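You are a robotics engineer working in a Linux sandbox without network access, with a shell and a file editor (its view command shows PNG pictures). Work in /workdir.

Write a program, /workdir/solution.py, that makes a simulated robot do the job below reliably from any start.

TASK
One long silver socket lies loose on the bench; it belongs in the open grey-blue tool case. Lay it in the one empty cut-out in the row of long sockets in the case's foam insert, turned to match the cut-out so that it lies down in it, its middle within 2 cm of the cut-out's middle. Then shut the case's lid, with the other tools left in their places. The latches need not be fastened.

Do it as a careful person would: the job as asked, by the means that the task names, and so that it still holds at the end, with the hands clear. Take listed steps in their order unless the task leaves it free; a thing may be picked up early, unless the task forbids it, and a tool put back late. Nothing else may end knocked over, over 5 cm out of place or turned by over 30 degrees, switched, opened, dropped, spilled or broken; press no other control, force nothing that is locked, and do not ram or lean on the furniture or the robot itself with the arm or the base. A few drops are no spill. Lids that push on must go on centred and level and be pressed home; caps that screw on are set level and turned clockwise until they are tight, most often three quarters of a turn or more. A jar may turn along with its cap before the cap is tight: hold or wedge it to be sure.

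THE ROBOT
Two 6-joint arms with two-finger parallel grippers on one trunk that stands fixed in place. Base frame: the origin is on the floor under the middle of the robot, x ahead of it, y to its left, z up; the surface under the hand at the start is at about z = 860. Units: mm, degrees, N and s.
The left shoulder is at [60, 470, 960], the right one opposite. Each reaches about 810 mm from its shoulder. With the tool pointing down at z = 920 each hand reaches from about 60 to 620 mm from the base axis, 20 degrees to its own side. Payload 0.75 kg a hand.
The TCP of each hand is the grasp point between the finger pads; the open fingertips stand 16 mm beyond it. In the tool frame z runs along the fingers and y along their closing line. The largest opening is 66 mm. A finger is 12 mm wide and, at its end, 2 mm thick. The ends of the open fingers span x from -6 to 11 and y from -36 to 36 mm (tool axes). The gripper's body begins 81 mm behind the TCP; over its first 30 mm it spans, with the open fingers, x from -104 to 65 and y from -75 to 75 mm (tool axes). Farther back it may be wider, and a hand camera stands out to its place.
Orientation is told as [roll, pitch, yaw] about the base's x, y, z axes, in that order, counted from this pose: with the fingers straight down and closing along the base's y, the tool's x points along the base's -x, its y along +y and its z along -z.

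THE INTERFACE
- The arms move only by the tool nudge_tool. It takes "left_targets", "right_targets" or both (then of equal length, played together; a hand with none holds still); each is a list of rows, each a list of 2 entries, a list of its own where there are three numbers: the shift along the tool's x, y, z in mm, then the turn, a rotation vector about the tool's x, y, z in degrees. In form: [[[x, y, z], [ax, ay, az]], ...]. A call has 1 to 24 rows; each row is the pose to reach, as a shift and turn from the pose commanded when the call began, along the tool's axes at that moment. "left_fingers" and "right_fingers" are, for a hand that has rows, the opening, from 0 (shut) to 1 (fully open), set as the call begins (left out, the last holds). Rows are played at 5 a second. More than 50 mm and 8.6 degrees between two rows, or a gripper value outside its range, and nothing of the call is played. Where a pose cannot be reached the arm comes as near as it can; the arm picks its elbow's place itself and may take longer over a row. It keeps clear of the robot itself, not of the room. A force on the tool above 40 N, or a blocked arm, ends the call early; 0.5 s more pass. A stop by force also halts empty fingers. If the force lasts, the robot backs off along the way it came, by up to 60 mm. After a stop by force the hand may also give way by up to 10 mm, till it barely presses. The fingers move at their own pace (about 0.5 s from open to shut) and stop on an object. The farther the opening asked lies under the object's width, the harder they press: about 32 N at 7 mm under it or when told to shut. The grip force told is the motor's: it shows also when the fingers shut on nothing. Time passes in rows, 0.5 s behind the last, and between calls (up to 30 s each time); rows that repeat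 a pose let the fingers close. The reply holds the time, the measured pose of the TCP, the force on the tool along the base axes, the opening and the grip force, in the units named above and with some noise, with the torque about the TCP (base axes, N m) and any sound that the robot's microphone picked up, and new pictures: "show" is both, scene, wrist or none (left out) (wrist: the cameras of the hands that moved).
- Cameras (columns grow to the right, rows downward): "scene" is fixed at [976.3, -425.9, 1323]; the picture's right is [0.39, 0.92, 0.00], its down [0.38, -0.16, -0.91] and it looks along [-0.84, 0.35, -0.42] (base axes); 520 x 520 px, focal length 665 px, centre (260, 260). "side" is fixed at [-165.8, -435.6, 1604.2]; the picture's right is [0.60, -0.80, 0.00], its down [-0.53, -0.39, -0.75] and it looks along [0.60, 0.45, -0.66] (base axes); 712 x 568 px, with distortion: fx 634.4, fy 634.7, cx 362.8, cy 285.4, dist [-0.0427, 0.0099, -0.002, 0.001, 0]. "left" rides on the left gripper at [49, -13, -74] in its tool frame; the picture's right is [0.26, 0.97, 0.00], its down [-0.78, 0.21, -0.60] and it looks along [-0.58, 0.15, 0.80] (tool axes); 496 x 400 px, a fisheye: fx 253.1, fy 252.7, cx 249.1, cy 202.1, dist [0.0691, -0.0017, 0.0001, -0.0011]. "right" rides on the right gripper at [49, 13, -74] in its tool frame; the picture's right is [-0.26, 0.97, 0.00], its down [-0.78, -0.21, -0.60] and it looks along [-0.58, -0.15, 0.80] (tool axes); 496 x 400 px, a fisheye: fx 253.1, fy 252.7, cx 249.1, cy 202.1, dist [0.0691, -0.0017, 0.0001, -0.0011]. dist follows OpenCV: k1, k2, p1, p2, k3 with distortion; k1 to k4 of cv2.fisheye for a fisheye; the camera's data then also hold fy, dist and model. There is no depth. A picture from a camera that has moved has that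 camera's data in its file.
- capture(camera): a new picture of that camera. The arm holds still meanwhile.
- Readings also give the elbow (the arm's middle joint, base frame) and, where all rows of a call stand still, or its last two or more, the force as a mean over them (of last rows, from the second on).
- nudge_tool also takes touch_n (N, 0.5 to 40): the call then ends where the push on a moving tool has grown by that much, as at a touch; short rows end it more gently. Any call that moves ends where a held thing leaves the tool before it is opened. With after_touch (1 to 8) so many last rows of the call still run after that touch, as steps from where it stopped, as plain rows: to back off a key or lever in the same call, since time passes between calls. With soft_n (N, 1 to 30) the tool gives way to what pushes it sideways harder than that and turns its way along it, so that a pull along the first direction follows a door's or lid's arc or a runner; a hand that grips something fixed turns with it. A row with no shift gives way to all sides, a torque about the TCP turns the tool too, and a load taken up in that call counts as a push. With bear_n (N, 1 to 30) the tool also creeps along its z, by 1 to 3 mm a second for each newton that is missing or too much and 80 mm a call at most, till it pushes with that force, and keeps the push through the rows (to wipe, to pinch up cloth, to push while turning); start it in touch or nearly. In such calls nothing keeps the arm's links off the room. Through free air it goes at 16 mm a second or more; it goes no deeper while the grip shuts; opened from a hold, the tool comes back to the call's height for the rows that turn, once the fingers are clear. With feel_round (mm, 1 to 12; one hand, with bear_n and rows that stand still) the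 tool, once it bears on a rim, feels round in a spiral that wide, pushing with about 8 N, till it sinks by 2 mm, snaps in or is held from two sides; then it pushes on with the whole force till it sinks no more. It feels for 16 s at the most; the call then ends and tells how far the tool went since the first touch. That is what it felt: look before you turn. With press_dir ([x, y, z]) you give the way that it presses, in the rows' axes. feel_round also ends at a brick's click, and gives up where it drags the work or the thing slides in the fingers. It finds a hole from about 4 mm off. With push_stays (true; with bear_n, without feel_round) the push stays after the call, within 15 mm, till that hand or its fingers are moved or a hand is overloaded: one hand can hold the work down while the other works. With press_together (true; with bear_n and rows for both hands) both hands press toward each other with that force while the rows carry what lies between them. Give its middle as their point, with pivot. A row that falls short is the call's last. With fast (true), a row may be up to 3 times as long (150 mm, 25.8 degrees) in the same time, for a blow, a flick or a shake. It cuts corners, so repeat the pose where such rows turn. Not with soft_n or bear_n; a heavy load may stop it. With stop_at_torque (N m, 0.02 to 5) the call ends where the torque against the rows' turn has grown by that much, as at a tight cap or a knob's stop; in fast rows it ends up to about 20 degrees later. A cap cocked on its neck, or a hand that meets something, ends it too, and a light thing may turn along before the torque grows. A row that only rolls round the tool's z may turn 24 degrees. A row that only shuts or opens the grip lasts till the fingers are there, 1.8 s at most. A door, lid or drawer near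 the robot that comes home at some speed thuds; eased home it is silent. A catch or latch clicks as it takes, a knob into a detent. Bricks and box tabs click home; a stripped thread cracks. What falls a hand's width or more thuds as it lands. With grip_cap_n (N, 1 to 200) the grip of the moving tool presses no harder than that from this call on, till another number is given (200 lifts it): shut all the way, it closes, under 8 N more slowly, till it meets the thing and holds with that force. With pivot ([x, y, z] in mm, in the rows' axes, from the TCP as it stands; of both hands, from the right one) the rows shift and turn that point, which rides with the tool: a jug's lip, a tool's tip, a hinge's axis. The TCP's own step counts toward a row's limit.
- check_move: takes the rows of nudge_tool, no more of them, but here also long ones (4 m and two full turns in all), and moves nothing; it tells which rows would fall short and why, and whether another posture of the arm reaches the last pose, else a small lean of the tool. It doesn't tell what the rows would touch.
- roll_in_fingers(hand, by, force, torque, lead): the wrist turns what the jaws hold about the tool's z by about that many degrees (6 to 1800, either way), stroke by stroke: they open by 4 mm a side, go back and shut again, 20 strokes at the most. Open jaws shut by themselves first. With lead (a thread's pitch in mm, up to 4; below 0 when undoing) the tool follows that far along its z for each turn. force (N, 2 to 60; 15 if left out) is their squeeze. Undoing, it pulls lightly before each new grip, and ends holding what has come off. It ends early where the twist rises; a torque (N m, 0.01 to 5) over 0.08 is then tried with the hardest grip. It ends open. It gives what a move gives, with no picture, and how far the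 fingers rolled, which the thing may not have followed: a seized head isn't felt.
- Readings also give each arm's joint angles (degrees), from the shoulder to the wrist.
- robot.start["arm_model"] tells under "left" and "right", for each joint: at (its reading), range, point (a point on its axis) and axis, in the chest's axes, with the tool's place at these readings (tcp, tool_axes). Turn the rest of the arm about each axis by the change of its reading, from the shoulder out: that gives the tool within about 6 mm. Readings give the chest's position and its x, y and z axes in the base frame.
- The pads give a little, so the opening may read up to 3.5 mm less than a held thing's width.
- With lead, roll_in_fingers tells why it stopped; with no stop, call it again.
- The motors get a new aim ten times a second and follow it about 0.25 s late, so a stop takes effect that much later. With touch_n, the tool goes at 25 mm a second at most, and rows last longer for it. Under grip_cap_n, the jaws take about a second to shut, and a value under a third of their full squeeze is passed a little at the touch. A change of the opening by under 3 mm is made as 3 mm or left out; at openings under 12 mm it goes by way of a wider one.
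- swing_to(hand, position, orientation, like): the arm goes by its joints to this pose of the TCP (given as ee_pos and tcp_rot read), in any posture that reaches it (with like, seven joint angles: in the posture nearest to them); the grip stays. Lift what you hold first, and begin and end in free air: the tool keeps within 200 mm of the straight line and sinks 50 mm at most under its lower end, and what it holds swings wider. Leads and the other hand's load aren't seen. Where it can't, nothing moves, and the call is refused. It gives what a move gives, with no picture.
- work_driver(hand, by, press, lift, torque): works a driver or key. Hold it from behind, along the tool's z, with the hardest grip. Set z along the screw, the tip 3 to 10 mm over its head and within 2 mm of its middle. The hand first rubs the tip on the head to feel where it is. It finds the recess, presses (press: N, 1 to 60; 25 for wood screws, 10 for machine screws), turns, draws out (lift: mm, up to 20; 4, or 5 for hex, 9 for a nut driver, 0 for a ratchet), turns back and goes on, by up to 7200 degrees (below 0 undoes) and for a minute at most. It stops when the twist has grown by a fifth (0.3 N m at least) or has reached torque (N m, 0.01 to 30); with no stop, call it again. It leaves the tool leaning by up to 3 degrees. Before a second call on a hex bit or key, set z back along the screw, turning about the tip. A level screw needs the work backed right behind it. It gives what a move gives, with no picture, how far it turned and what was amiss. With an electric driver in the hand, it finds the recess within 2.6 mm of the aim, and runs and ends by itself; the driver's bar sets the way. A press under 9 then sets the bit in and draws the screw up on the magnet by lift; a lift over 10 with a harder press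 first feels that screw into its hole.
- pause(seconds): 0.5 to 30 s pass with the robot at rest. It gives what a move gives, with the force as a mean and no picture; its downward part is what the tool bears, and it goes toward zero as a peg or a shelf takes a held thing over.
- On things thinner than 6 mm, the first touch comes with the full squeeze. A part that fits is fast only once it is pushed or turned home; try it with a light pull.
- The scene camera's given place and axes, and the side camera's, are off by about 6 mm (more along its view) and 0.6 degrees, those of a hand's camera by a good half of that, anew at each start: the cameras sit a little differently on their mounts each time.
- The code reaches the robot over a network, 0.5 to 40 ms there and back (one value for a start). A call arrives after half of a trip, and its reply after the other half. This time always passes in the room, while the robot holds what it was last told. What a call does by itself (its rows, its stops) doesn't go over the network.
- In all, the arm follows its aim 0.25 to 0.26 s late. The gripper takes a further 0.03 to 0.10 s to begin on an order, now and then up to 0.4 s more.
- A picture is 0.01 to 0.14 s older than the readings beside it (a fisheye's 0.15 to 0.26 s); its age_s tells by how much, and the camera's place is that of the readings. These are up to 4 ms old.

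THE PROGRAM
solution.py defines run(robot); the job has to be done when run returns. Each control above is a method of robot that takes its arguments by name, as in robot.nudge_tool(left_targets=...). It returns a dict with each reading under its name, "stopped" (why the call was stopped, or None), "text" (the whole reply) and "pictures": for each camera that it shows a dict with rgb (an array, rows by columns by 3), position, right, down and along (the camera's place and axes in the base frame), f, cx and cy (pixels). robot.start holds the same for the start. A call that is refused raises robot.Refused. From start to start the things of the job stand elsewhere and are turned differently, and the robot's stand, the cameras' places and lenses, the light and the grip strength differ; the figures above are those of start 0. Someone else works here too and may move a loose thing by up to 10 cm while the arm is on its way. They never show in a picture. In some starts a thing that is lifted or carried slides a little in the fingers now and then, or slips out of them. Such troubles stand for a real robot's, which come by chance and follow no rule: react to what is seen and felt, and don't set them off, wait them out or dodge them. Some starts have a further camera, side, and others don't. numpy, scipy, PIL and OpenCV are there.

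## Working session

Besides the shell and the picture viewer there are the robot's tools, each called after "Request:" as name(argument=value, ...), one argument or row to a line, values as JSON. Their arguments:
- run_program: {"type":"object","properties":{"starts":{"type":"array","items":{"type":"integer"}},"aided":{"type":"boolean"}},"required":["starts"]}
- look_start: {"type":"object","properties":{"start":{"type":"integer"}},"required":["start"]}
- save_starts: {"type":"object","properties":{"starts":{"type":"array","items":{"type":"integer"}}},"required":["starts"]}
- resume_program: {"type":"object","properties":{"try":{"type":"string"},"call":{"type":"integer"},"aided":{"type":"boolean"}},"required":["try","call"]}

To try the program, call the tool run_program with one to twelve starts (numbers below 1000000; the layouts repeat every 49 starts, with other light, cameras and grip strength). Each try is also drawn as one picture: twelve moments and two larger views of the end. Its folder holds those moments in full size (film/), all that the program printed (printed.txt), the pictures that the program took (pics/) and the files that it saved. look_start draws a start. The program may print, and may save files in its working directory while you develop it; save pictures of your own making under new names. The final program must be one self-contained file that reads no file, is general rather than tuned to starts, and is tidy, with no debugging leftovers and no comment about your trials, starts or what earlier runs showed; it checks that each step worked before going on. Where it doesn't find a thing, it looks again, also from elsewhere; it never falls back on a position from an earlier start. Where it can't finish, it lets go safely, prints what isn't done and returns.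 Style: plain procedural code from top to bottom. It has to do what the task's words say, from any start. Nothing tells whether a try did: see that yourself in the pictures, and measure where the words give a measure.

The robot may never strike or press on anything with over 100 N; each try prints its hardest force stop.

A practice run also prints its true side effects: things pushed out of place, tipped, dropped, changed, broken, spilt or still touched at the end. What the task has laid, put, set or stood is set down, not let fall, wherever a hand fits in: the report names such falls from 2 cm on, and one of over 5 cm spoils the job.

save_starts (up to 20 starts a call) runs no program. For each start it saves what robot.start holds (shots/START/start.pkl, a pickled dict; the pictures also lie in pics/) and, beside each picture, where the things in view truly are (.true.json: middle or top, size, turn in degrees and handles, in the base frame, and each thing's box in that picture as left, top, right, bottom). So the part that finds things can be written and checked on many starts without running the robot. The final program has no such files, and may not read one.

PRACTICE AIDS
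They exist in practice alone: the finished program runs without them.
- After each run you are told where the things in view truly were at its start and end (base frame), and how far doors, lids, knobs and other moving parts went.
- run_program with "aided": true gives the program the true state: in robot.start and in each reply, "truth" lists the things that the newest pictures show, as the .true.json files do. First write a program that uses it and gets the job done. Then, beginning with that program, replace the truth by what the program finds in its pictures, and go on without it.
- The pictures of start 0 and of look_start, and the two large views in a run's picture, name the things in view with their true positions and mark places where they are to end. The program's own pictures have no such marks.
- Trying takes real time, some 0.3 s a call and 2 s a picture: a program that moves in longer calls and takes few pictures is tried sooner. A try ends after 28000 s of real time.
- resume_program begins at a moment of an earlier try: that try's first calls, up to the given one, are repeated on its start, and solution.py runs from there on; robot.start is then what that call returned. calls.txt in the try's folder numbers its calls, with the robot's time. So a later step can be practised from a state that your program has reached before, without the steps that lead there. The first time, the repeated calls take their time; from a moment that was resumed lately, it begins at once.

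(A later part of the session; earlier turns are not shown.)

```bash
cd /workdir && cat src/e_vis.py src/f_find.py
```

```text
# ---------------------------------------------------------------- what the things look like

SLOT_X = 26.5 * (np.arange(8) - 3.5)
SLOT_Y, SLOT_LENGTH = -20.4, 51.8
SLOT_RADII = np.array([8.8, 8.0, 7.5, 7.0, 6.4, 6.0, 6.0, 6.0])
TOOL_CUTOUTS = [(-102.5, 16.2, 8.5, 22.3), (-102.5, 52.4, 26.9, 50.6), (56.4, 102.5, 30.7, 46.3)]
CHROME, FOAM, FLOOR, SHADE, WALL, RIM = 0.7, 0.0, -0.5, -0.7, -0.15, 0.8
TOOL_RODS = [((-42.8, 15.4, 12.4), 114.8, 2.8, CHROME), ((-94.0, 37.0, 17.2), 8.0, 10.0, 0.85),
             ((-60.0, 37.5, 14.4), 70.6, 10.8, -0.15), ((-18.0, 37.0, 17.7), 12.0, 8.0, 0.75),
             ((19.0, 36.4, 16.7), 61.6, 3.8, CHROME), ((78.7, 38.6, 14.5), 39.0, 4.4, 0.4),
             ((-43.2, 15.6, 22.4), 7.0, 4.6, 0.75)]


def hit_rod(eye, rays, middle, axis, length, radius):
    """Distances along the rays to a cylinder (inf where they miss), and its shade there if it is of chrome."""
    offset = eye - middle
    start, along = offset @ axis, rays @ axis + 1e-9
    square, half = 1 - along ** 2 + 1e-9, rays @ offset - along * start
    root = half ** 2 - square * (offset @ offset - start ** 2 - radius ** 2)
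    side_in, side_out = [(-half + sign * np.sqrt(np.maximum(root, 0))) / square for sign in (-1, 1)]
    end_in, end_out = [(sign * np.sign(along) * length / 2 - start) / along for sign in (-1, 1)]
    enter = np.maximum(side_in, end_in)
    met = (root > 0) & (enter < np.minimum(side_out, end_out)) & (enter > 0)
    height = offset[2] + side_in * rays[:, 2]
    mirrored = rays[:, 2] + np.where(end_in > side_in, 0, 2 * np.sqrt(np.maximum(root, 0)) * height / radius ** 2)
    return np.where(met, enter, np.inf), np.interp(mirrored, [-0.4, 0.2], [WALL, CHROME])


def at_height(eye, rays, height):
    """Distances along the rays to a level plane, and the points there."""
    distance = (height - eye[2]) / np.minimum(rays[..., 2], -1e-3)
    return distance, eye + rays * distance[..., None]


def outside_case(points):
    """Signed distance from the case's rounded outline."""
    return box_distance(points[..., :2], 13.0 - CASE_HALF, CASE_HALF - 13.0) - 13.0


def paint_case(eye, rays, empty):
    """Expected log brightness (NaN: anything) and distance along rays that look into the open case."""
    to_rim, on_rim = at_height(eye, rays, RIM_Z)
    to_foam, on_foam = at_height(eye, rays, FOAM_Z)
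    on_floor = at_height(eye, rays, FLOOR_Z)[1]
    edge = outside_case(on_rim)
    inside = edge < -1.2
    value = np.where(inside & (outside_case(on_foam) < -1.2), FOAM, WALL)
    value[(edge > 0) & (outside_case(at_height(eye, rays, 3.0)[1]) > 0)] = FOAM
    value[(edge <= 0) & ~inside] = RIM
    distance = np.where(inside, to_foam, to_rim)
    limit = to_foam.copy()
    slots = [(x - r - 0.6, x + r + 0.6, SLOT_Y - SLOT_LENGTH / 2, SLOT_Y + SLOT_LENGTH / 2)
             for x, r in zip(SLOT_X, SLOT_RADII)]
    for left, right, front, back in slots + TOOL_CUTOUTS:
        top, bottom = [(p[:, 0] > left) & (p[:, 0] < right) & (p[:, 1] > front) & (p[:, 1] < back)
                       for p in (on_foam, on_floor)]
        value[inside & top] = np.where(bottom, FLOOR, SHADE)[inside & top]
        limit[top] = np.inf
    limit[~inside] = to_rim[~inside]
    x_axis, y_axis = np.eye(3)[:2]
    rods = [((x, SLOT_Y, FLOOR_Z + r), SOCKET_LENGTH, r, CHROME, y_axis)
            for slot, (x, r) in enumerate(zip(SLOT_X, SLOT_RADII)) if slot != empty]
    for middle, length, radius, shade, axis in rods + [rod + (x_axis,) for rod in TOOL_RODS]:
        to_rod, mirrored = hit_rod(eye, rays, np.array(middle), axis, length, radius)
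        seen = to_rod < limit
        value[seen] = mirrored[seen] if shade == CHROME else shade
        limit[seen] = distance[seen] = to_rod[seen]
    for x in (-48.0, 48.0):
        to_catch = hit_rod(eye, rays, np.array([x, -58.5, 19.0]), x_axis, 12.0, 2.0)[0]
        seen = (to_catch < np.inf) & (edge > 0) & (eye[1] < -40)
        value[seen], distance[seen] = CHROME, to_catch[seen]
    value[(edge > 7) | (on_rim[:, 1] > CASE_HALF[1] - 2)] = np.nan
    return value, distance


# ---------------------------------------------------------------- pictures

def project(view, points):
    """Fisheye pixels of points in the base frame."""
    local = (points - view["eye"]) @ view["axes"]
    radius = np.hypot(local[..., 0], local[..., 1]) + 1e-9
    angle = np.arctan2(radius, local[..., 2])
    spread = angle * np.polyval([*view["dist"][::-1], 1.0], np.minimum(angle, 1.5) ** 2) / radius
    return local[..., :2] * spread[..., None] * view["focal"] + view["centre"]


def outline_mask(view, points, margin):
    """The pixels that the convex hull of some points covers."""
    pairs = np.array(list(itertools.combinations(points, 2)))
    pixels = project(view, np.linspace(pairs[:, 0], pairs[:, 1], 7)).round().astype(np.int32)
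    mask = np.zeros(view["free"].shape, np.uint8)
    hull = cv2.convexHull(pixels.reshape(-1, 2))
    cv2.fillConvexPoly(mask, hull, 1)
    cv2.polylines(mask, [hull], True, 1, 2 * margin + 1)
    return mask > 0


def make_lens(picture, position, rot):
    """A hand camera in its tool's frame, with the ray of each pixel."""
    left, _, right = np.linalg.svd(np.array([picture["right"], picture["down"], picture["along"]], float).T)
    lens = {"eye": (np.array(picture["position"]) - position) @ rot, "axes": rot.T @ left @ right,
            "focal": np.array([picture["f"], picture["fy"]]), "centre": np.array([picture["cx"], picture["cy"]]),
            "dist": np.array(picture["dist"])}
    height, breadth = picture["rgb"].shape[:2]
    flat = (np.dstack(np.meshgrid(np.arange(breadth), np.arange(height))) - lens["centre"]) / lens["focal"]
    radius = np.linalg.norm(flat, axis=-1) + 1e-9
    angles = np.linspace(0, 1.5, 300)
    angle = np.interp(radius, angles * np.polyval([*lens["dist"][::-1], 1.0], angles ** 2), angles)
    return dict(lens, rays=np.dstack([flat * (np.sin(angle) / radius)[..., None], np.cos(angle)]), free=radius < 1.1)


def between_fingers(lens, width, margin):
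    """The pixels that the fingers leave free."""
    free, fingers = lens["free"].copy(), FINGER_POINTS + np.sign(FINGER_POINTS) * [0, width / 2, 0]
    for side in (-1, 1):
        outer = fingers[fingers[:, 1] * side > 0]
        free &= ~outline_mask(lens, np.vstack([outer, outer * [1, 0, 1] + [0, side * width / 2, 0]]), margin)
    return free


def camera_pose(state, belief, hand, reported):
    """Where a hand's camera is at these joint readings, given a belief about the errors."""
    lens, (joint_error, mount_error) = state["lens"][hand], arm_errors(belief, hand)
    position, rot, _ = forward(hand, reported + joint_error)
    return position + rot @ (lens["eye"] + lens["axes"] @ mount_error), rot @ lens["axes"]


def look(state, hand):
    """A new picture of the hand's camera, as log brightness, with the camera's pose."""
    rgb = state["robot"].capture(camera=hand)["pictures"][hand]["rgb"]
    lens, reported = state["lens"][hand], inverse(hand, *reported_pose(state, hand))
    eye, axes = camera_pose(state, state["belief"], hand, reported)
    return dict(lens, hand=hand, reported=reported, eye=eye, axes=axes, rgb=rgb,
                free=between_fingers(lens, opening(state, hand), 8), grey=np.log(rgb.mean(-1).astype(np.float32) + 6))


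def band_pass(image, weight, sigma):
    """Detail of about that size, from the weighted pixels alone."""
    def blur(size):
        return cv2.GaussianBlur(image * weight, (0, 0), size) / (cv2.GaussianBlur(weight, (0, 0), size) + 1e-4)
    return blur(sigma) - blur(3 * sigma + 2)


def align(view, paint, reach, pose, leeway, blurs):
    """Shift and turn a model until it matches the picture; gives its pose and how well it correlates.

    The model lies within reach of its origin. leeway tells how far it may plausibly shift along and
    turn about its own axes; blurs are the sizes of detail to match, from coarse to fine.
    """
    origin, rot = pose
    moved, score = np.zeros(6), 0.0
    for blur in blurs:
        eye = (view["eye"] - origin) @ rot
        rays = view["rays"] @ (view["axes"].T @ rot)
        near = view["free"] & (eye @ eye - np.minimum(rays @ eye, 0) ** 2 < reach ** 2)
        model, distance = np.full(near.shape, np.nan, np.float32), np.zeros(near.shape)
        model[near], distance[near] = paint(eye, rays[near])
        known = ~np.isnan(model)
        if known.sum() < 150:
            return pose, 0.0
        left, top, breadth, height = cv2.boundingRect(known.astype(np.uint8))
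        box = np.s_[top:top + height, left:left + breadth]
        known, model = known[box], np.nan_to_num(model[box])
        weight = known.astype(np.float32)
        points = eye + rays[box][known] * distance[box][known][:, None]
        sigma = max(1.0, blur * view["focal"][0] / np.median(distance[box][known]))
        expected = band_pass(model, weight, sigma)
        slope = np.stack(np.gradient(expected)[::-1], -1)[known]
        expected = expected[known]
        pixels = project(view, points @ rot.T + origin)
        nudges = [points + 0.1 * axis for axis in np.eye(3)] + [points @ turn(axis, 0.1).T for axis in "xyz"]
        jacobian = np.stack([((project(view, nudged @ rot.T + origin) - pixels) * slope).sum(-1) / 0.1
                             for nudged in nudges], -1)
        where = np.zeros(known.shape + (2,), np.float32)
        for _ in range(5):
            where[known] = project(view, points @ rot.T + origin)
            seen = cv2.remap(view["grey"], where, None, cv2.INTER_LINEAR, borderMode=cv2.BORDER_REPLICATE)
            level = np.median(seen[known & (model < 0.1)] if (model[known] < 0.1).any() else seen)
            seen = band_pass(np.clip(seen - level, -0.6, 0.8).astype(np.float32), weight, sigma)[known]
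            score = seen @ expected / np.sqrt((seen @ seen) * (expected @ expected) + 1e-9)
            error = seen / max(seen @ expected / (expected @ expected + 1e-9), 0.4) - expected
            noise = 1.5 * np.median(np.abs(error)) + 0.01
            trust = 1 / (1 + (error / (3 * noise)) ** 2) / (noise ** 2 * 40 * sigma ** 2)
            step = -np.linalg.solve((jacobian.T * trust) @ jacobian + np.diag(np.power(leeway, -2.0)),
                                    (jacobian.T * trust) @ error + moved / np.square(leeway))
            moved += step
            origin, rot = origin + rot @ step[:3], rot @ from_rotvec(step[3:])
    return (origin, rot), float(score)


# ---------------------------------------------------------------- finding the things

FOAM_POINTS = lattice(np.linspace(-100, 100, 9), np.linspace(-45, 45, 4), [FOAM_Z])


def top_view(view, height, low, high, step):
    """The picture laid on a level plane: brightness, what of it is seen, and the points."""
    x, y = np.meshgrid(np.arange(low[0], high[0], step), np.arange(low[1], high[1], step))
    points = np.dstack([x, y, np.full(x.shape, height)])
    pixels = project(view, points).astype(np.float32)
    seen = cv2.remap(view["free"].astype(np.float32), pixels, None, cv2.INTER_NEAREST)
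    seen *= unit(points - view["eye"])[..., 2] < -0.45
    return cv2.remap(view["grey"], pixels, None, cv2.INTER_LINEAR), seen, points


def case_patterns(step):
    """The open case from straight above, for all the ways that it can be turned."""
    x, y = np.meshgrid(*[np.arange(-125, 126, step)] * 2)
    eye = 3000.0 * UP
    rays = unit(np.dstack([x, y, 0 * x]) - eye).reshape(-1, 3)
    for yaw in range(-180, 180, 6):
        model = paint_case(eye, rays @ turn("z", yaw), None)[0].reshape(x.shape).astype(np.float32)
        weight = np.isfinite(model).astype(np.float32)
        pattern = band_pass(np.nan_to_num(model), weight, 3.0 / step) * weight
        yield yaw, pattern / np.linalg.norm(pattern)


def fit_case(view, pose, empty, blurs=(5, 3, 1.5, 0.8), leeway=(30, 30, 30, 6, 6, 6)):
    return align(view, lambda eye, rays: paint_case(eye, rays, empty), 135, pose, np.array(leeway), blurs)


def share_seen(view, points):
    """The share of each set of points that falls on free pixels."""
    column, row = np.moveaxis(project(view, points).round().astype(int) + 1, -1, 0)
    free = np.pad(view["free"], 1)
    return free[np.clip(row, 0, free.shape[0] - 1), np.clip(column, 0, free.shape[1] - 1)].mean(-1)


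def darkest_slot(view, pose):
    """Which cut-out of the row is empty, if the picture shows that plainly."""
    levels = []
    for x, radius in zip(SLOT_X, SLOT_RADII):
        points = lattice(x + np.array([-2, 0, 2]), SLOT_Y + np.linspace(-16, 16, 9), [FLOOR_Z + 1.5 * radius])
        points = points @ pose[1].T + pose[0]
        grey = cv2.remap(view["grey"], project(view, points).astype(np.float32)[None], None, cv2.INTER_LINEAR)
        levels.append(grey.mean() if share_seen(view, points) > 0.9 else np.inf)
    first, second = np.sort(levels)[:2]
    return int(np.argmin(levels)) if np.isfinite(levels).sum() >= 6 and second - first > 0.25 else None


def search_case(view):
    """The best match for the case in a picture, wherever it may lie."""
    step, guesses = 2.5, []
    patterns = list(case_patterns(step))
    for tilt in lattice([-5, 0, 5], [-5, 0, 5], [0]):
        lean = from_rotvec(tilt)
        leaned = dict(view, axes=lean @ view["axes"])
        grey, seen, points = top_view(leaned, BENCH_Z + FOAM_Z + 3, (80, -620), (760, 420), step)
        detail = band_pass(grey, seen, 3.0 / step) * seen
        detail /= np.sqrt(cv2.GaussianBlur(detail ** 2, (0, 0), 25 / step) + 0.003)
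        for yaw, pattern in patterns:
            _, match, _, (column, row) = cv2.minMaxLoc(cv2.matchTemplate(detail, pattern, cv2.TM_CCORR))
            middle = points[row + len(pattern) // 2, column + len(pattern) // 2] - (FOAM_Z + 3) * UP
            guesses.append((match, view["eye"] + (middle - view["eye"]) @ lean, lean.T @ turn("z", yaw)))
    guesses.sort(key=lambda guess: -guess[0])
    return max((fit_case(view, guess[1:], None, (4, 2.5)) for guess in guesses[:4]), key=lambda fit: fit[1])[0]


def learn_from_case(state, view, pose, noise):
    """Correct the belief about the arm and the case by one sighting, as a Kalman filter does."""
    origin, rot = (pose[0] - view["eye"]) @ view["axes"], view["axes"].T @ pose[1]

    def misfit(belief):
        eye, axes = camera_pose(state, belief, view["hand"], view["reported"])
        return np.r_[eye + axes @ origin - [*belief[18:20], BENCH_Z], to_rotvec(axes @ rot @ turn("z", -belief[20]))]

    belief, doubt = state["belief"], state["doubt"]
    for moved in (state["case"] is None, True):
        if moved:
            belief[18:] = *pose[0][:2], heading(pose[1][:, 0])
        doubt[18:, 18:] += np.eye(3) * (1e5 if moved else 0.1)
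        error = misfit(belief)
        slope = np.stack([(misfit(belief + 0.01 * axis) - error) / 0.01 for axis in np.eye(21)], 1)
        weight = np.linalg.inv(slope @ doubt @ slope.T + np.diag(np.square(noise * np.array([2, 2, 2, 0.6, 0.6, 0.3]))))
        if moved or error @ weight @ error < 40:
            break
    gain = doubt @ slope.T @ weight
    belief -= gain @ error
    doubt -= gain @ slope @ doubt
    state["case"] = {"origin": np.array([*belief[18:20], BENCH_Z]), "yaw": belief[20]}
    state["sightings"][view["hand"]] += 1
    view["eye"], view["axes"] = camera_pose(state, belief, view["hand"], view["reported"])


def case_pose(state):
    return state["case"]["origin"], turn("z", state["case"]["yaw"])


def sight_case(state, view):
    """Find the open case in a picture and learn from it; True if it shows well enough."""
    for known in ([True, False] if state["case"] else [False]):
        pose = fit_case(view, case_pose(state), state["empty"], (8, 5, 3))[0] if known else search_case(view)
        empty = darkest_slot(view, pose) if state["empty"] is None else state["empty"]
        pose, score = max((fit_case(view, pose, gap, (2.5, 1.5, 1.0)) for gap in {empty, None}), key=lambda fit: fit[1])
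        share = share_seen(view, FOAM_POINTS @ pose[1].T + pose[0])
        debug("sight", view["hand"], known, empty, round(score, 2), round(share, 2), pose[0], to_rotvec(pose[1]))
        if score > 0.56 and share > 0.4:
            state["empty"] = empty
            learn_from_case(state, view, pose, max(1.0, np.linalg.norm(pose[0] - view["eye"]) / 280) / share)
            return True
    return False


def refit_case(state, view):
    """The pose that the case has in this very picture, or None if it is not about where it is believed."""
    pose, score = fit_case(view, case_pose(state), state["empty"], (6, 4, 2, 1, 0.6), (8, 8, 4, 1, 1, 2))
    debug("case", round(score, 2), to_case(state["case"], pose[0]), to_rotvec(case_pose(state)[1].T @ pose[1]))
    return pose if score > 0.45 else None


def lies_in_slot(view, pose, slot):
    """True if a socket fills the cut-out. Seen from aside, an end that rests on the foam shows out of line."""
    ends = lattice([SLOT_X[slot]], SLOT_Y + np.array([-25, 25]), [FLOOR_Z + SOCKET_RADIUS])
    around = (lattice([-15, 15], [-32, 32], [0]) + ends.mean(0)) @ pose[1].T + pose[0]
    alone = dict(view, free=view["free"] & outline_mask(view, around, 0))
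    own, score = fit_case(alone, pose, None, (2.5, 1.5, 1.0, 0.8), (8, 8, 0.01, 0.01, 0.01, 12))
    front, back = (ends @ own[1].T + own[0] - pose[0]) @ pose[1] - ends
    debug("slot", round(score, 2), front, back, "eye", (view["eye"] - pose[0]) @ pose[1] - ends.mean(0))
    return score > 0.5 and np.abs(front + back).max() / 2 < 2.0 and abs(front[0] - back[0]) < 2.0


def stray_in_case(view, pose, slot):
    """The pose of a socket that lies on top of the foam or the tools, from what is bright where it should be dark."""
    eye, rays = (view["eye"] - pose[0]) @ pose[1], view["rays"] @ (view["axes"].T @ pose[1])
    model = paint_case(eye, rays.reshape(-1, 3), slot)[0].reshape(view["free"].shape)
    on_foam = at_height(eye, rays, FOAM_Z)[1]
    bare = ((model == FOAM) | (model <= FLOOR) & (on_foam[..., 1] < 7)) & (outside_case(on_foam) < -4)
    pixel = np.linalg.norm(eye) / view["focal"][0]
    bare = cv2.erode((bare & view["free"]).astype(np.uint8), np.ones((1 + 2 * int(1 + 1.2 / pixel),) * 2, np.uint8)) > 0
    if not bare.any():
        return None
    bright = bare & (view["grey"] > np.median(view["grey"][bare]) + 0.45)
    points = at_height(eye, rays[bright], FOAM_Z + SOCKET_RADIUS)[1]
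    for _ in range(3):
        debug("stray area", round(len(points) * pixel ** 2))
        if len(points) * pixel ** 2 < 50:
            return None
        points = points[np.linalg.norm(points - np.median(points, 0), axis=1) < 36]
    axis = np.linalg.eigh(np.cov(points.T))[1][:, -1]
    along = np.percentile((points - points.mean(0)) @ axis, [2, 98]).mean()
    guess = pose[1] @ (points.mean(0) + along * axis) + pose[0], turn("z", heading(pose[1] @ axis))
    socket, score = fit_socket(view, guess, 7.0)
    debug("stray", (guess[0] - pose[0]) @ pose[1], round(heading(axis)), "fit", round(score, 2), (socket[0] - pose[0]) @ pose[1], round(heading(socket[1][:, 0] @ pose[1])))
    return socket if score > 0.3 else guess


def without_case(view, pose, lid):
    """The view without the pixels that show the case."""
    base = lattice([-117, 117], [-62, 62], [0, RIM_Z])
    shell = lattice([-117, 117], [-LID_LENGTH - 22, 0], [-3, LID_DEPTH + 3]) @ turn("x", -lid).T + HINGE
    free = view["free"].copy()
    for corners in (base, shell):
        points = corners @ pose[1].T + pose[0]
        if (unit(points - view["eye"]) @ view["axes"][:, 2]).max() > 0.3:
            free &= ~outline_mask(view, points, 1)
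    return dict(view, free=free)


def socket_guesses(view, low, high):
    """Places and headings where a patch of sharp detail, of a socket's size, lies alone on the bench."""
    step = 2.0
    detail = np.tanh(np.hypot(*np.gradient(cv2.GaussianBlur(view["grey"], (0, 0), 0.8))) / 0.12)
    detail, seen, points = top_view(dict(view, grey=cv2.blur(detail, (3, 3))), BENCH_Z + SOCKET_RADIUS, low, high, step)
    x, y = np.meshgrid(*[np.arange(-46, 47, step)] * 2)
    yaws, contrasts = np.arange(0, 180, 15), []
    for yaw in yaws:
        along, across = np.moveaxis(np.dstack([x, y]) @ turn("z", yaw)[:2, :2], -1, 0)
        means = []
        for ahead, aside, length in ((-13, 0, 26), (13, 0, 26), (0, -20, 44), (0, 20, 44), (-39, 0, 14), (39, 0, 14)):
            box = ((np.abs(along - ahead) <= length / 2) & (np.abs(across - aside) <= 7.5)).astype(np.float32)
            share, total = [cv2.filter2D(image, -1, box / box.sum(), borderType=cv2.BORDER_CONSTANT)
                            for image in (seen, detail * seen)]
            means.append(np.where(share > (0.7 if len(means) < 2 else 0.15), total / (share + 1e-4), np.nan))
        contrasts.append(np.nan_to_num(np.minimum(*means[:2]) - np.fmax.reduce(means[2:])))
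    contrast = np.max(contrasts, axis=0)
    rows, columns = np.nonzero((contrast > 0.08) & (contrast >= cv2.dilate(contrast, np.ones((17, 17), np.uint8))))
    order = np.argsort(-contrast[rows, columns])[:8]
    return [(points[row, column], turn("z", yaws[np.argmax([layer[row, column] for layer in contrasts])]))
            for row, column in zip(rows[order], columns[order])]


def match_outline(view, middle, axis, reach):
    """Seek a socket's outline within reach along and across its axis; gives a score and where its middle shows.

    Chrome may be brighter or darker than what lies behind it, so edges count either way. The flanks, the
    ends and streaks between them all have to show, and edges just outside the outline count against it.
    """
    offset = view["eye"] - middle
    across = np.cross(axis, offset)
    pixel = np.linalg.norm(offset) / view["focal"][0]
    step = 0.6 * pixel

    def grid(half_length, half_width):
        return np.meshgrid(*[step * np.arange(-(half // step), half // step + 1) for half in (half_length, half_width)])

    s, t = grid(44, 14)
    bulge = np.minimum(np.abs(np.sign(s) * SOCKET_LENGTH / 2 - offset @ axis) / np.linalg.norm(across), 1.5)
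    side = np.abs(t) - SOCKET_RADIUS
    end = np.abs(s) - SOCKET_LENGTH / 2 - bulge * np.sqrt(np.maximum(SOCKET_RADIUS ** 2 - t ** 2, 0))
    gap, core, inside = 1 + 1.5 * pixel, side < -2, (side < -3) & (end < -3)
    on = np.exp(-np.square([side, end]) / (0.2 + pixel ** 2)) * [end < -1, core]
    off = [(side > gap) & (end < 0) | (side < 1) & (end > gap + 2), core & (end > gap) & (end < 8)]
    s, t = grid(44 + reach[0], 14 + reach[1])
    points = middle + s[..., None] * axis + t[..., None] * unit(across)
    pixels = project(view, points).astype(np.float32)
    grey = cv2.remap(view["grey"], pixels, None, cv2.INTER_LINEAR, borderMode=cv2.BORDER_REPLICATE)
    free = cv2.remap(view["free"].astype(np.float32), pixels, None, cv2.INTER_NEAREST)
    edges = [np.abs(np.gradient(cv2.GaussianBlur(grey, (0, 0), blur_along, sigmaY=blur_across), axis=way))
             for way, (blur_along, blur_across) in enumerate([(2.0 / step, 1.0), (1.0, 1.0 / step)])]
    flanks, ends, streaks = [
        cv2.matchTemplate(np.tanh(edges[way] / 0.045) * free, pattern.astype(np.float32), cv2.TM_CCORR).clip(0)
        for way, pattern in ((0, on[0] / on[0].sum() - off[0] / off[0].sum()),
                             (1, on[1] / on[1].sum() - off[1] / off[1].sum()), (0, inside / inside.sum()))]
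    score = np.sqrt(flanks * ends) * np.minimum(streaks / 0.45, 1)
    _, best, _, (column, row) = cv2.minMaxLoc(score)
    return best, points[row + side.shape[0] // 2, column + side.shape[1] // 2]


def fit_socket(view, pose, reach=14.0):
    """The pose of a lying socket at the height of a guess, and its score."""
    middle, yaw = pose[0], heading(pose[1][:, 0])
    for twists, within in ((np.arange(-16, 17, 4), reach), (np.arange(-3, 4), 3.0)):
        fits = [match_outline(view, middle, turn("z", yaw + twist)[:, 0], (within, within)) for twist in twists]
        best = np.argmax([fit[0] for fit in fits] - 0.002 * np.abs(twists))
        middle, yaw = at_height(view["eye"], fits[best][1] - view["eye"], middle[2])[1], yaw + twists[best]
    return (middle, turn("z", yaw)), fits[best][0]


def front_edge(view):
    """The x of the bench's near edge, if the picture shows it: the farthest long line across the robot's front."""
    step = 2.0
    grey, seen, points = top_view(view, BENCH_Z, (140, view["eye"][1] - 260), (400, view["eye"][1] + 260), step)
    seen = cv2.erode(seen, np.ones((7, 7), np.uint8))
    slope = np.abs(np.gradient(cv2.GaussianBlur(grey, (0, 0), 1.5), axis=1))
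    lines = cv2.dilate(np.minimum(slope, 0.1), np.ones((1, 3), np.uint8)) * seen
    strength = np.where(seen.sum(0) > 150 / step, lines.sum(0) / (seen.sum(0) + 1e-6), 0)
    debug("edge", round(float(strength.max()), 3), points[0, np.argmax(strength), 0])
    if strength.max() < 0.05:
        return None
    return points[0, np.flatnonzero(strength > 0.8 * strength.max())[-1], 0]
```

```bash
cd /workdir && cat src/g_choose.py src/h_survey.py src/i_work.py
```

```text
# ---------------------------------------------------------------- choosing where to look and how to grip

GRIP_DEPTH, HEEL = 11.0, 10
PITCHES = np.arange(-45, 46, 5)
SIDE_OPENING, NARROW_OPENING = 36.0, 24.0


def viewpoints(state, hand, points, distance, sides=(UP,)):
    """Postures from which the hand's camera sees the points, the best first.

    A view from one of the given sides is preferred, and one that differs from those that this hand has had.
    """
    lens = state["lens"][hand]
    free = cv2.erode(between_fingers(lens, FULL_OPENING, 8).astype(np.uint8), np.ones((25, 25), np.uint8), borderValue=0)
    rots = tool_down(*lattice(range(-180, 180, 15), range(-40, 51, 10), range(-45, 46, 15)).T)
    aim = rots @ unit(np.array([-0.14, 0.0, 1.0]))
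    eyes = points.mean(0) - distance * aim
    positions = eyes - rots @ lens["eye"]
    joints = inverse(hand, positions, rots)
    usable = in_range(joints, -4)
    rots, aim, eyes, positions, joints = [values[usable] for values in (rots, aim, eyes, positions, joints)]
    share = share_seen(dict(lens, free=free > 0), (points - positions[:, None]) @ rots)
    if state["case"]:
        sight_lines = np.linspace(points + 15 * UP, eyes[:, None], 40, axis=-2)
        share *= (case_distance(state["case"], state["lid"], sight_lines)[1].min(-1) > 4).mean(-1)
    cost = 80 * (1 - share) + 0.6 * len(sides) * np.degrees(np.arccos((-aim @ np.transpose(sides)).max(-1)))
    cost += 0.03 * np.abs(joints - read_joints(state, hand)).sum(-1)
    for earlier in state["looked"][hand][-3:]:
        cost += 0.5 * np.maximum(70 - np.linalg.norm(joints - earlier, axis=-1), 0)
    usable = (share > 0.5) & (aim[:, 2] < -0.6) & (clearance(state, hand, joints, FULL_OPENING) > 40)
    return joints[usable][np.argsort(cost[usable])]


def look_at(state, hand, points, distance, sides=(UP,)):
    """Take the hand's camera to where it sees the points and look; None if there is no such place."""
    for joints in viewpoints(state, hand, points, distance, sides)[:4]:
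        if travel(state, hand, joints):
            state["looked"][hand].append(joints)
            return look(state, hand)
    return None


def grip_options(state, hand, places, rolls, width, fingers_on):
    """The best tool rotation, and its cost, for each place (x, y, z, yaw of the tool's x) and each pitch."""
    places = np.reshape(places, (-1, 1, 1, 4))
    flip, roll = lattice([0, 180], rolls).T
    yaw, pitch, roll = np.broadcast_arrays(places[..., 3] + flip, PITCHES[:, None], roll)
    rot = tool_down(yaw, pitch, roll)
    cost = 0.2 * np.abs(pitch) + 0.5 * np.maximum(np.abs(pitch) - 25, 0) + 0.1 * roll ** 2
    for back in (GRIP_DEPTH, GRIP_DEPTH + 55):
        joints = inverse(hand, places[..., :3] - back * rot[..., 2], rot)
        margin = np.minimum(joints - JOINT_LOW, JOINT_HIGH - joints).min(-1)
        cost = np.where(margin > 1, cost + 0.8 * np.maximum(12 - margin, 0), np.inf)
        cost += 0.1 * np.maximum(80 - joints[..., 2], 0)
        possible = np.isfinite(cost)
        room = clearance(state, hand, joints[possible], width, fingers_on)
        cost[possible] += np.where(room > 10, np.maximum(30 - room, 0), np.inf)
    return cost.min(-1), np.take_along_axis(rot, np.argmin(cost, -1)[..., None, None, None], 2)[:, :, 0]


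def slot_middle(state):
    """The middle of a socket that lies in the empty cut-out."""
    return from_case(state["case"], np.array([SLOT_X[state["empty"]], SLOT_Y, FLOOR_Z + SOCKET_RADIUS]))


def relay_spots(state, middle):
    """Places and headings on the free bench where the socket could be set down, each with a cost."""
    near = min(middle[0], state["case"]["origin"][0]) if state["edge"] is None else state["edge"] + 55
    spots = lattice(near + np.array([0, 25, 55, 90]), np.arange(-200, 230, 30), [BENCH_Z + SOCKET_RADIUS], range(0, 180, 20))
    gap = np.minimum(*case_distance(state["case"], state["lid"], spots[:, :3]))
    cost = 0.03 * np.linalg.norm(spots[:, :3] - middle, axis=1) + 0.3 * np.maximum(near + 50 - spots[:, 0], 0)
    return spots[gap > 50], (cost + 0.3 * np.maximum(80 - gap, 0))[gap > 50]


def in_case(state, socket):
    return outside_case(to_case(state["case"], socket[0])) < 0


def plan_move(state, socket):
    """The best way to move the socket on: into its cut-out, or to a spot from where that can be done.

    Gives the hand, whether it grips the ends, its opening, the tool's rotation at both places, and the
    spot, if any. A socket that lies askew in the case goes to the bench first, to be gripped afresh.
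    """
    here = np.array([*socket[0], heading(socket[1][:, 0])])
    slot = [*slot_middle(state), state["case"]["yaw"] + 90]
    stray = in_case(state, socket)
    width, ground = (NARROW_OPENING, "foam") if stray else (SIDE_OPENING, "bench")
    plans, takes, lays = [], {}, {}
    for hand in HANDS:
        lay_cost, lay = grip_options(state, hand, slot, (-15, -8, 0, 8, 15), NARROW_OPENING, "foam")
        lays[hand] = np.r_[lay_cost[0, HEEL // 5:], [np.inf] * (HEEL // 5)]
        take_cost, take = takes[hand] = grip_options(state, hand, here, (-10, -5, 0, 5, 10), width, ground)
        pitch = np.argmin(take_cost[0] + lays[hand])
        plans.append({"cost": np.inf if stray else take_cost[0, pitch] + lays[hand][pitch], "hand": hand, "spot": None,
                      "endwise": False, "width": width, "take": take[0, pitch], "leave": lay[0, pitch + HEEL // 5]})
    if min(plan["cost"] for plan in plans) > 35:
        spots, spot_cost = relay_spots(state, socket[0])
        sideways = {hand: grip_options(state, hand, spots, (-10, 0, 10), SIDE_OPENING, "bench") for hand in HANDS}
        onward = 25 + spot_cost + np.min([(sideways[hand][0] + lays[hand]).min(1) for hand in HANDS], 0)
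        change = np.abs(PITCHES[:, None] - PITCHES)
        for hand, endwise in itertools.product(HANDS, {False, not stray}):
            (take_cost, take), (leave_cost, leave) = takes[hand], sideways[hand]
            if endwise:
                take_cost, take = grip_options(state, hand, here + [0, 0, 0, 90], [0], FULL_OPENING, "bench")
                leave_cost, leave = grip_options(state, hand, spots + [0, 0, 0, 90], [0], FULL_OPENING, "bench")
            extra = 15 + 0.1 * change if endwise else np.where(change <= 5, change, np.inf)
            total = take_cost.T + extra + (leave_cost + onward[:, None])[:, None]
            spot, first, second = np.unravel_index(np.argmin(total), total.shape)
            plans.append({"cost": total.min(), "hand": hand, "spot": spots[spot, :3], "endwise": endwise,
                          "width": FULL_OPENING if endwise else width,
                          "take": take[0, first], "leave": leave[spot, second]})
    plan = min(plans, key=lambda plan: plan["cost"])
    if plan["cost"] == np.inf:
        raise GiveUp("no hand can take the socket where it lies")
    return plan


# ---------------------------------------------------------------- looking round

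FARTHEST = 540.0
SOCKET_PLACES = [(330, 120), (420, 160), (350, 280), (320, -40), (350, -200), (350, -380), (460, 20), (460, -250)]


def park(hand):
    """The posture in which a hand waits on its own side."""
    return inverse(hand, np.array([300.0, 0.9 * SHOULDER[hand][1], 1130.0]), tool_down(180))


def use_hand(state, hand):
    """Take the other hand out of the way."""
    other = HANDS[1 - HANDS.index(hand)]
    if np.abs(read_joints(state, other) - park(other)).max() > 10 and not travel(state, other, park(other)):
        raise GiveUp("the %s arm cannot get out of the way" % other)


def patch(x, y, size):
    return lattice(x + np.array([-size, 0, size]), y + np.array([-size, 0, size]), [BENCH_Z])


def find_case(state):
    """Look over the bench until the case is seen."""
    for x, y in ((400, -200), (400, -40), (480, -300), (320, -300), (400, 100), (500, -100), (300, -50), (400, 280)):
        hand = "left" if y > 0 else "right"
        use_hand(state, hand)
        view = look_at(state, hand, patch(x, y, 70), 380)
        if view and sight_case(state, view):
            return
    raise GiveUp("the open case was not found")


def study_case(state, hand):
    """Look at the case from several sides, which shows this arm's errors and the empty cut-out."""
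    for distance in (330, 280, 240, 400, 300):
        points = from_case(state["case"], FOAM_POINTS)
        if state["sightings"][hand] >= 3 and state["empty"] is not None:
            return
        if len(viewpoints(state, hand, points, distance)):
            use_hand(state, hand)
            view = look_at(state, hand, points, distance)
            if view:
                sight_case(state, view)


def inspect_case(state, hand):
    """Look into the case from aside. Gives whether the socket lies in its cut-out, and else its pose if it is there."""
    for distance, viewer in itertools.product((230, 300, 380), sorted(HANDS, key=lambda other: other != hand)):
        points, across = from_case(state["case"], FOAM_POINTS), case_pose(state)[1][:, 0]
        sides = [unit(UP + 0.6 * across), unit(UP - 0.6 * across)]
        if not len(viewpoints(state, viewer, points, distance, sides)):
            continue
        use_hand(state, viewer)
        view = look_at(state, viewer, points, distance, sides)
        if view and sight_case(state, view):
            pose = fit_case(view, case_pose(state), None, (4, 2.5, 1.5, 1.0))[0]
            if lies_in_slot(view, pose, state["empty"]):
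                return True, None
            return False, stray_in_case(view, pose, state["empty"])
    raise GiveUp("the inside of the case cannot be seen")


def bench_sockets(state, view, guesses):
    """The good matches for a loose socket on the bench among some guesses, the best first."""
    fits = [fit_socket(view, guess) for guess in guesses]
    debug("socket", view["hand"], [(round(fit[1], 2), fit[0][0][:2], round(heading(fit[0][1][:, 0]))) for fit in fits if fit[1] > 0.3])
    return [socket for socket, score in sorted(fits, key=lambda fit: -fit[1])
            if score > 0.36 and socket[0][0] > (state["edge"] or 0) + 4 and not in_case(state, socket)]


def socket_near(state, view, socket):
    """The socket in a picture, if it lies near where it is expected."""
    if in_case(state, socket):
        pose = refit_case(state, view)
        return pose and stray_in_case(view, pose, state["empty"])
    view = without_case(view, case_pose(state), state["lid"])
    guesses = socket_guesses(view, socket[0][:2] - 110, socket[0][:2] + 110)
    near = [guess for guess in guesses if np.linalg.norm(guess[0] - socket[0]) < 60]
    return next(iter(bench_sockets(state, view, [socket] + near[:3])), None)


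def find_socket(state, places):
    """Look over the bench for the loose socket, and confirm it by a second, closer look."""
    for x, y in places:
        hand = "left" if y > 0 else "right"
        use_hand(state, hand)
        view = look_at(state, hand, patch(x, y, 70), 330)
        if not view:
            continue
        view = without_case(view, case_pose(state), state["lid"])
        if state["edge"] is None and state["sightings"][hand] > 1:
            state["edge"] = front_edge(view)
        guesses = socket_guesses(view, ((state["edge"] or 220) - 40, y - 330), (600, y + 330))
        for guess in [guess for guess in bench_sockets(state, view, guesses) if guess[0][0] < FARTHEST][:2]:
            view = look_at(state, hand, patch(*guess[0][:2], 25), 220)
            socket = view and socket_near(state, view, guess)
            if socket:
                return socket
    raise GiveUp("the loose socket was not found")


# ---------------------------------------------------------------- moving the socket

def feel_down(state, hand, direction, depth):
    """Move along a downward direction in small steps until the TCP no longer sinks; True at such a touch."""
    start, rot = read_pose(state, hand)
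    sunk = 0.0
    for aim in np.arange(3.5, depth + 7, 3.5):
        follow(state, hand, [inverse(hand, start - aim * direction / direction[2], rot)], learn=False)
        before, sunk = sunk, start[2] - read_pose(state, hand)[0][2]
        if aim - sunk > 4 and sunk - before < 1.2:
            debug("touch", round(sunk, 1), "of", aim, state["reading"][hand + "_ft_force"])
            return True
    return False


def back_off(state, hand, distance):
    position, rot = read_pose(state, hand)
    return follow(state, hand, [inverse(hand, position - distance * rot[:, 2], rot)], 15.0)


def ease_up(state, hand):
    """Stop pressing on what the hand has touched."""
    position, rot = read_pose(state, hand)
    follow(state, hand, [inverse(hand, position + 0.5 * UP, rot)], learn=False)


def holds(state, plan):
    width = SOCKET_LENGTH if plan["endwise"] else 2 * SOCKET_RADIUS
    return width - 5 < opening(state, plan["hand"]) < width + 4


def fingertip_height(state, hand):
    position, rot = read_pose(state, hand)
    tips = lattice([-6, 8], np.array([-1, 1]) * (opening(state, hand) / 2 + 1), [TIP])
    return (position + tips @ rot.T)[:, 2].min()


def come_astride(state, plan, socket):
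    """Bring the open fingers down on both sides of the socket, by sight and at last by touch.

    Gives where the socket was last seen, and whether the fingers are in place.
    """
    hand, rot = plan["hand"], plan["take"]
    if not travel(state, hand, inverse(hand, socket[0] - (GRIP_DEPTH + 55) * rot[:, 2], rot)):
        return socket, False
    for back, touch in ((25, False), (12, True), (6, True), (6, True)):
        view = look(state, hand)
        seen = socket_near(state, view, socket)
        if not seen:
            return None, False
        if unit(view["eye"] - seen[0])[2] < 0.5:
            seen = seen[0], socket[1]  # So flat a view does not tell how the socket is turned.
        twist = wrap(heading(seen[1][:, 0]) - heading(socket[1][:, 0]), 180)
        if np.linalg.norm(seen[0] - socket[0]) > 30 or abs(twist) > 20:
            return seen, False
        socket, rot = seen, turn("z", twist) @ rot
        miss = (socket[0] - read_pose(state, hand)[0]) @ read_pose(state, hand)[1]
        debug("astride", back, miss, round(twist))
        if back == 6 and (np.abs(miss[:2]) < ([3, 5] if plan["endwise"] else [5, 5])).all():
            return socket, True
        if back == 6:
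            back_off(state, hand, 8)
        if not settle(state, hand, socket[0] - (GRIP_DEPTH + back) * rot[:, 2], rot, 1.5):
            return socket, False
        if touch and not feel_down(state, hand, rot[:, 2], 28):
            return socket, False
        if touch and in_case(state, socket):
            return socket, True
        if touch:
            eye = camera_pose(state, state["belief"], hand, inverse(hand, *reported_pose(state, hand)))[0]
            socket = at_height(eye, socket[0] - eye, fingertip_height(state, hand) + SOCKET_RADIUS)[1], socket[1]
    return socket, False


def pick_up(state, plan, socket):
    """Grip the socket and lift it. Gives where it was last seen, and its pose in the tool if it is held."""
    hand = plan["hand"]
    use_hand(state, hand)
    set_fingers(state, hand, plan["width"])
    socket, astride = come_astride(state, plan, socket)
    if astride:
        ease_up(state, hand)
        set_fingers(state, hand, 0)
        debug("gripped", opening(state, hand), (socket[0] - read_pose(state, hand)[0]) @ read_pose(state, hand)[1])
        if not holds(state, plan):
            set_fingers(state, hand, plan["width"])
    position, rot = read_pose(state, hand)
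    back_off(state, hand, 35)
    if not astride:
        return socket, None
    if not holds(state, plan):
        return None, None
    along = rot[:, 1] if plan["endwise"] else rot[:, 0]
    return socket, ((socket[0] - position) @ rot * [1, 0, 1], rot.T @ turn("z", heading(along)))


def set_down(state, plan, held, spot, rot):
    """Put the socket on the bench. Gives where it should lie, or None if it was not put there."""
    hand, goal = plan["hand"], spot - rot @ held[0]
    arrived = (travel(state, hand, inverse(hand, goal - 45 * rot[:, 2], rot))
               and follow(state, hand, [inverse(hand, goal - 18 * rot[:, 2], rot)], 15.0)
               and holds(state, plan) and feel_down(state, hand, rot[:, 2], 45) and holds(state, plan))
    if not arrived:
        return None
    ease_up(state, hand)
    position, rot = read_pose(state, hand)
    set_fingers(state, hand, FULL_OPENING if plan["endwise"] else 30)
    back_off(state, hand, 55)
    middle = position + rot @ held[0]
    return np.array([*middle[:2], BENCH_Z + SOCKET_RADIUS]), turn("z", heading(rot @ held[1][:, 0]))


def held_and_case(state, hand, held):
    """From one picture: the socket's pose in the tool, and the pose of the case (None if it is not there)."""
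    view = look(state, hand)
    position, rot = read_pose(state, hand)
    unmasked = dict(view, free=state["lens"][hand]["free"])
    middle, axis = position + rot @ held[0], rot @ held[1][:, 0]
    stayed, slid = [match_outline(unmasked, middle, axis, (reach, 2.0)) for reach in (1.5, 12.0)]
    score, point = slid if slid[0] > max(stayed[0] + 0.1, 0.42) else stayed
    debug("held", opening(state, hand), round(stayed[0], 2), (stayed[1] - position) @ rot, round(slid[0], 2), (slid[1] - position) @ rot)
    if score > 0.35:
        held = (point - position) @ rot * [1, 0.6, 1], held[1]
    corners = (lattice([-28, 28], [-8, 8], [-8, 8]) @ held[1].T + held[0]) @ rot.T + position
    return held, refit_case(state, dict(view, free=view["free"] & ~outline_mask(view, corners, 2)))


def lay_in(state, plan, held):
    """Dip one end of the socket into the cut-out, slide it up to the end wall and let the socket down."""
    hand, rot = plan["hand"], plan["leave"]
    if not travel(state, hand, inverse(hand, slot_middle(state) - (GRIP_DEPTH + 45) * rot[:, 2], rot)):
        return
    for height, tolerance in ((24, 2.0), (16, 1.0), (16, 0.8)):
        held, case = held_and_case(state, hand, held)
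        if not (case and holds(state, plan)):
            return
        axis = rot @ held[1][:, 0]
        toward = case[1][:, 1] * np.sign(case[1][:, 1] @ axis)
        rot = turn("z", heading(toward) - heading(axis)) @ rot
        slot = case[0] + case[1] @ [SLOT_X[state["empty"]], SLOT_Y, FLOOR_Z + SOCKET_RADIUS]
        goal = slot - 5 * toward + height * UP - rot @ held[0]
        debug("dip", round(np.degrees(np.arcsin(-axis[2])), 1), "move", (goal - read_pose(state, hand)[0]) @ case[1])
        if not settle(state, hand, goal, rot, tolerance):
            return
    if SABOTAGE and sabotage(state, hand, goal, rot, toward): return
    if not (feel_down(state, hand, -UP, 20) and holds(state, plan)):
        return
    position = read_pose(state, hand)[0]
    follow(state, hand, [inverse(hand, np.r_[(goal + 10.5 * toward)[:2], position[2]], rot)], 3.0, learn=False)
    debug("down", (position - goal) @ case[1], "slid", (read_pose(state, hand)[0] - goal) @ case[1], state["reading"][hand + "_ft_force"])
    set_fingers(state, hand, 22)
    state["doubt"][18:, 18:] += np.diag([25.0, 25.0, 1.0])
    back_off(state, hand, 50)
```

```bash
cd /workdir && cat src/j_lid.py src/k_run.py src/dbg.py; tail -12 solution.py
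```

```text
# ---------------------------------------------------------------- shutting the lid

def straddle(angle, lean):
    """Where (y, z in the case frame) the open fingertips' middle goes to have the lid between them at an angle.

    The outer fingertip stays a little inside the arc of the lid's edge.
    """
    middles = lattice(np.arange(-110, 60, 2), np.arange(20, 110, 2))
    half = FULL_OPENING / 2 * np.array([np.cos(np.radians(lean)), np.sin(np.radians(lean))])
    tips = middles[:, None] + [-half, half]
    miss = 1.7 * (np.degrees(np.arctan2(tips[..., 1], -tips[..., 0])).mean(1) - angle)
    return HINGE[1:] + middles[np.argmin(np.hypot(miss, np.linalg.norm(tips, axis=-1).max(1) - (LID_LENGTH - 19)))]


def lid_route(first_lean, last_lean):
    """Rows of fingertip place, lean toward the front and lid angle: astride the lid's edge, round to shut, off it."""
    corner = HINGE + turn("x", -LID_OPEN) @ [0, -LID_LENGTH, LID_DEPTH]
    route = [(*(corner + turn("x", first_lean) @ [0, -15, rise])[1:], first_lean, LID_OPEN) for rise in (55, -14)]
    for angle in np.linspace(LID_OPEN - 7, 29, 11):
        lean = np.interp(angle, [55, LID_OPEN], [last_lean, first_lean])
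        route.append((*straddle(angle, lean), lean, angle - 10))
    half = (turn("x", last_lean) @ [0, FULL_OPENING / 2, 0])[1:]
    for front_tip in ([-47, RIM_Z + 11], [-56, RIM_Z + 8], [-68, RIM_Z + 8]):
        route.append((*(half + front_tip), last_lean, 5.0))
    return np.array(route)


def plan_lid(state):
    """The hand and the joint waypoints for shutting the lid; the first lies clear of it."""
    plans = []
    for first_lean, last_lean in lattice([0, 10, 20, 30, 40], [30, 45]):
        y, z, lean, lid = lid_route(first_lean, last_lean).T
        for hand, side, pitch, x in itertools.product(HANDS, (0, 180), range(-40, 41, 10), (0, -85, 85)):
            rots = case_pose(state)[1] @ turn("x", lean) @ tool_down(side, pitch)
            positions = from_case(state["case"], np.c_[x + 0 * y, y, z]) - TIP * rots[..., 2]
            positions -= 15 * np.sin(np.radians(pitch)) * turn("z", state["case"]["yaw"] + side)[:, 0]
            joints = inverse(hand, positions, rots)
            margin = np.minimum(joints - JOINT_LOW + [0, 0, 12, 0, 0, 0], JOINT_HIGH - joints).min()
            if margin > 0 and np.abs(np.diff(joints, axis=0)).max() < 30:
                room = clearance(dict(state, lid=lid), hand, joints, FULL_OPENING, "lid").min()
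                cost = 0.005 * pitch ** 2 + 0.01 * first_lean ** 2 + 0.1 * last_lean + 0.15 * abs(x)
                plans.append((cost + max(15 - margin, 0) + 2 * max(20 - room, 0), hand, joints))
                debug_plan[round(plans[-1][0], 6)] = int(first_lean), int(last_lean), side, pitch, x, round(margin), round(room)
    if not plans:
        raise GiveUp("the lid is out of reach")
    debug("lid plan", debug_plan[round(min(plan[0] for plan in plans), 6)])
    return min(plans, key=lambda plan: plan[0])[1:]


def swing_lid(state, hand, joints):
    """Tip the lid over with the back finger and ease it down on the front finger; True if the tools are hidden then."""
    use_hand(state, hand)
    set_fingers(state, hand, FULL_OPENING)
    if not travel(state, hand, joints[0]):
        return False
    before = state["case"]["origin"]
    sight_case(state, look(state, hand))
    if np.linalg.norm(state["case"]["origin"] - before) > 12 or not follow(state, hand, joints[1:2], 15.0):
        return False
    follow(state, hand, joints[2:], 5.0, learn=False)
    shut = refit_case(state, look(state, hand)) is None
    position, rot = read_pose(state, hand)
    follow(state, hand, [inverse(hand, position + 40 * UP, rot)], 15.0)
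    return shut


def press_lid(state, hand):
    """Press the lid home with the fingertips; True if they meet it as low as a shut lid is."""
    set_fingers(state, hand, 8)
    top = from_case(state["case"], np.array([0, -32, HINGE[2] + LID_DEPTH]))
    places = [[*top + 30 * UP, yaw] for yaw in range(0, 180, 30)]
    cost, rots = grip_options(state, hand, places, (-20, -10, 0, 10, 20), 8, "foam")
    rot = rots.reshape(-1, 3, 3)[np.argmin(cost)]
    debug("press", ypr(rot), round(cost.min()))
    touched = (travel(state, hand, inverse(hand, top - TIP * rot[:, 2] + 40 * UP, rot))
               and settle(state, hand, top - TIP * rot[:, 2] + 18 * UP, rot) and feel_down(state, hand, -UP, 28))
    gap = fingertip_height(state, hand) - top[2]
    debug("lid gap", touched, round(gap, 1))
    back_off(state, hand, 60)
    return touched and abs(gap) < 12


# ---------------------------------------------------------------- the job

def get_ready(state):
    """Learn the cameras, park the hands, and find the case and its empty cut-out."""
    for hand in HANDS:
        state["lens"][hand] = make_lens(state["reading"]["pictures"][hand], *reported_pose(state, hand))
    for hand in HANDS:
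        swing(state, hand, park(hand))
    find_case(state)
    for hand in HANDS[::-1]:
        study_case(state, hand)
    if state["empty"] is None:
        raise GiveUp("no empty cut-out was found")


def stow_socket(state):
    """Move the socket, by way of the bench if need be, until it is seen to lie in its cut-out. Gives the hand used."""
    socket, places = None, list(SOCKET_PLACES)
    for _ in range(10):
        socket = socket or find_socket(state, places)
        plan = plan_move(state, socket)
        hand, was = plan["hand"], socket
        debug("PLAN", hand, round(plan["cost"]), plan["endwise"], plan["spot"], ypr(plan["take"]), ypr(plan["leave"]), "edge", state["edge"])
        places = [was[0][:2]] + ([] if plan["spot"] is None else [plan["spot"][:2]]) + SOCKET_PLACES
        socket, held = pick_up(state, plan, socket)
        if socket and not held:
            continue
        if held and plan["spot"] is None:
            socket = lay_in(state, plan, held)
        elif held:
            socket = set_down(state, plan, held, plan["spot"], plan["leave"])
        if holds(state, plan):
            inspect_case(state, hand)
            socket = set_down(state, plan, held, was[0], plan["take"])
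        if holds(state, plan):
            raise GiveUp("the socket could not be put down")
        if not socket:
            set_fingers(state, hand, SIDE_OPENING)
            seated, socket = inspect_case(state, hand)
            if seated:
                return hand
    raise GiveUp("the socket does not stay in its cut-out")


def shut_case(state):
    """Shut the lid and press it home."""
    for _ in range(3):
        hand, joints = plan_lid(state)
        if swing_lid(state, hand, joints):
            state["lid"] = 0.0
            if press_lid(state, hand):
                return
            state["lid"] = LID_OPEN
        inspect_case(state, hand)
    raise GiveUp("the lid does not shut")


def withdraw(state):
    """Set down whatever is still held, and park both hands."""
    for hand in state["command"]:
        if state["reading"][hand + "_grip_force"] > 5 and opening(state, hand) > 9:
            feel_down(state, hand, -UP, fingertip_height(state, hand) - BENCH_Z + 10)
            set_fingers(state, hand, min(opening(state, hand) + 12, FULL_OPENING))
            back_off(state, hand, 50)
        travel(state, hand, park(hand))


def run(robot):
    state = new_state(robot)
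    undone = "the socket is not in its cut-out and the lid is not shut"
    try:
        get_ready(state)
        stow_socket(state)
        undone = "the lid is not shut"
        shut_case(state)
    except (GiveUp, robot.Refused) as reason:
        print("Not done: %s (%s)." % (undone, reason))
    try:
        withdraw(state)
    except robot.Refused as reason:
        print("Not done: the hands are not parked (%s)." % reason)
import pickle
LOG=[]
np.set_printoptions(precision=1,suppress=True,linewidth=200)
QUIET=("sight","edge","socket","dip","case","touch","down")
def debug(*a):
    print('[%d]'%len(LOG),*a,file=open('full.txt','a'))
def things(r): return {x['name']:x for x in r.get('truth',[])}
_look=look
def look(state,hand):
    v=_look(state,hand)
    LOG.append(dict(view={k:x for k,x in v.items() if k not in('rays','grey')},pose=read_pose(state,hand),width=opening(state,hand),belief=state['belief'].copy(),case=state['case'],lens={k:x for k,x in state['lens'][hand].items() if k!='rays'}))
    return v
def dsave(state): pickle.dump(dict(lens=state['lens'],log=LOG),open('log.pkl','wb'))
def ypr(R):
    a=Rotation.from_matrix(R@np.diag([1.,-1,-1])).as_euler('ZXY',degrees=True); return '%.0f,%.0f,%.0f'%(a[0],a[2],a[1])

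debug_plan={}
SABOTAGE=[]
_run=run
def run(robot):
    global new_state
    box=[]; _new=new_state
    def new_state(r): box.append(_new(r)); return box[0]
    try: _run(robot)
    finally: dsave(box[0])
def sabotage(state,hand,goal,rot,toward):
    along,side,twist=SABOTAGE.pop(0); debug('SABOTAGE',along,side,twist)
    r=turn('z',twist)@rot
    g=goal+(5+along)*toward+side*np.cross(UP,toward)
    if twist: settle(state,hand,goal+14*UP,rot); settle(state,hand,g+14*UP,r)
    else: settle(state,hand,g+3*UP,r)
    feel_down(state,hand,-UP,30); set_fingers(state,hand,22); back_off(state,hand,50)
    return True
    g=goal+(5+along)*toward+side*np.cross(UP,toward)
    if twist: settle(state,hand,goal+14*UP,rot); settle(state,hand,g+14*UP,r)
    else: settle(state,hand,g+3*UP,r)
    feel_down(state,hand,-UP,30); set_fingers(state,hand,22); back_off(state,hand,50)
    return True

_r2=run
def run(robot):
    k=int(round(robot.start['left_ee_pos'][0]*10))%2
    SABOTAGE.extend([[(3,0,0),(0,12,0),(-2.5,0,0)],[(-3,0,0),(0,0,70),(2,1,0)]][k])
    _r2(robot)
```

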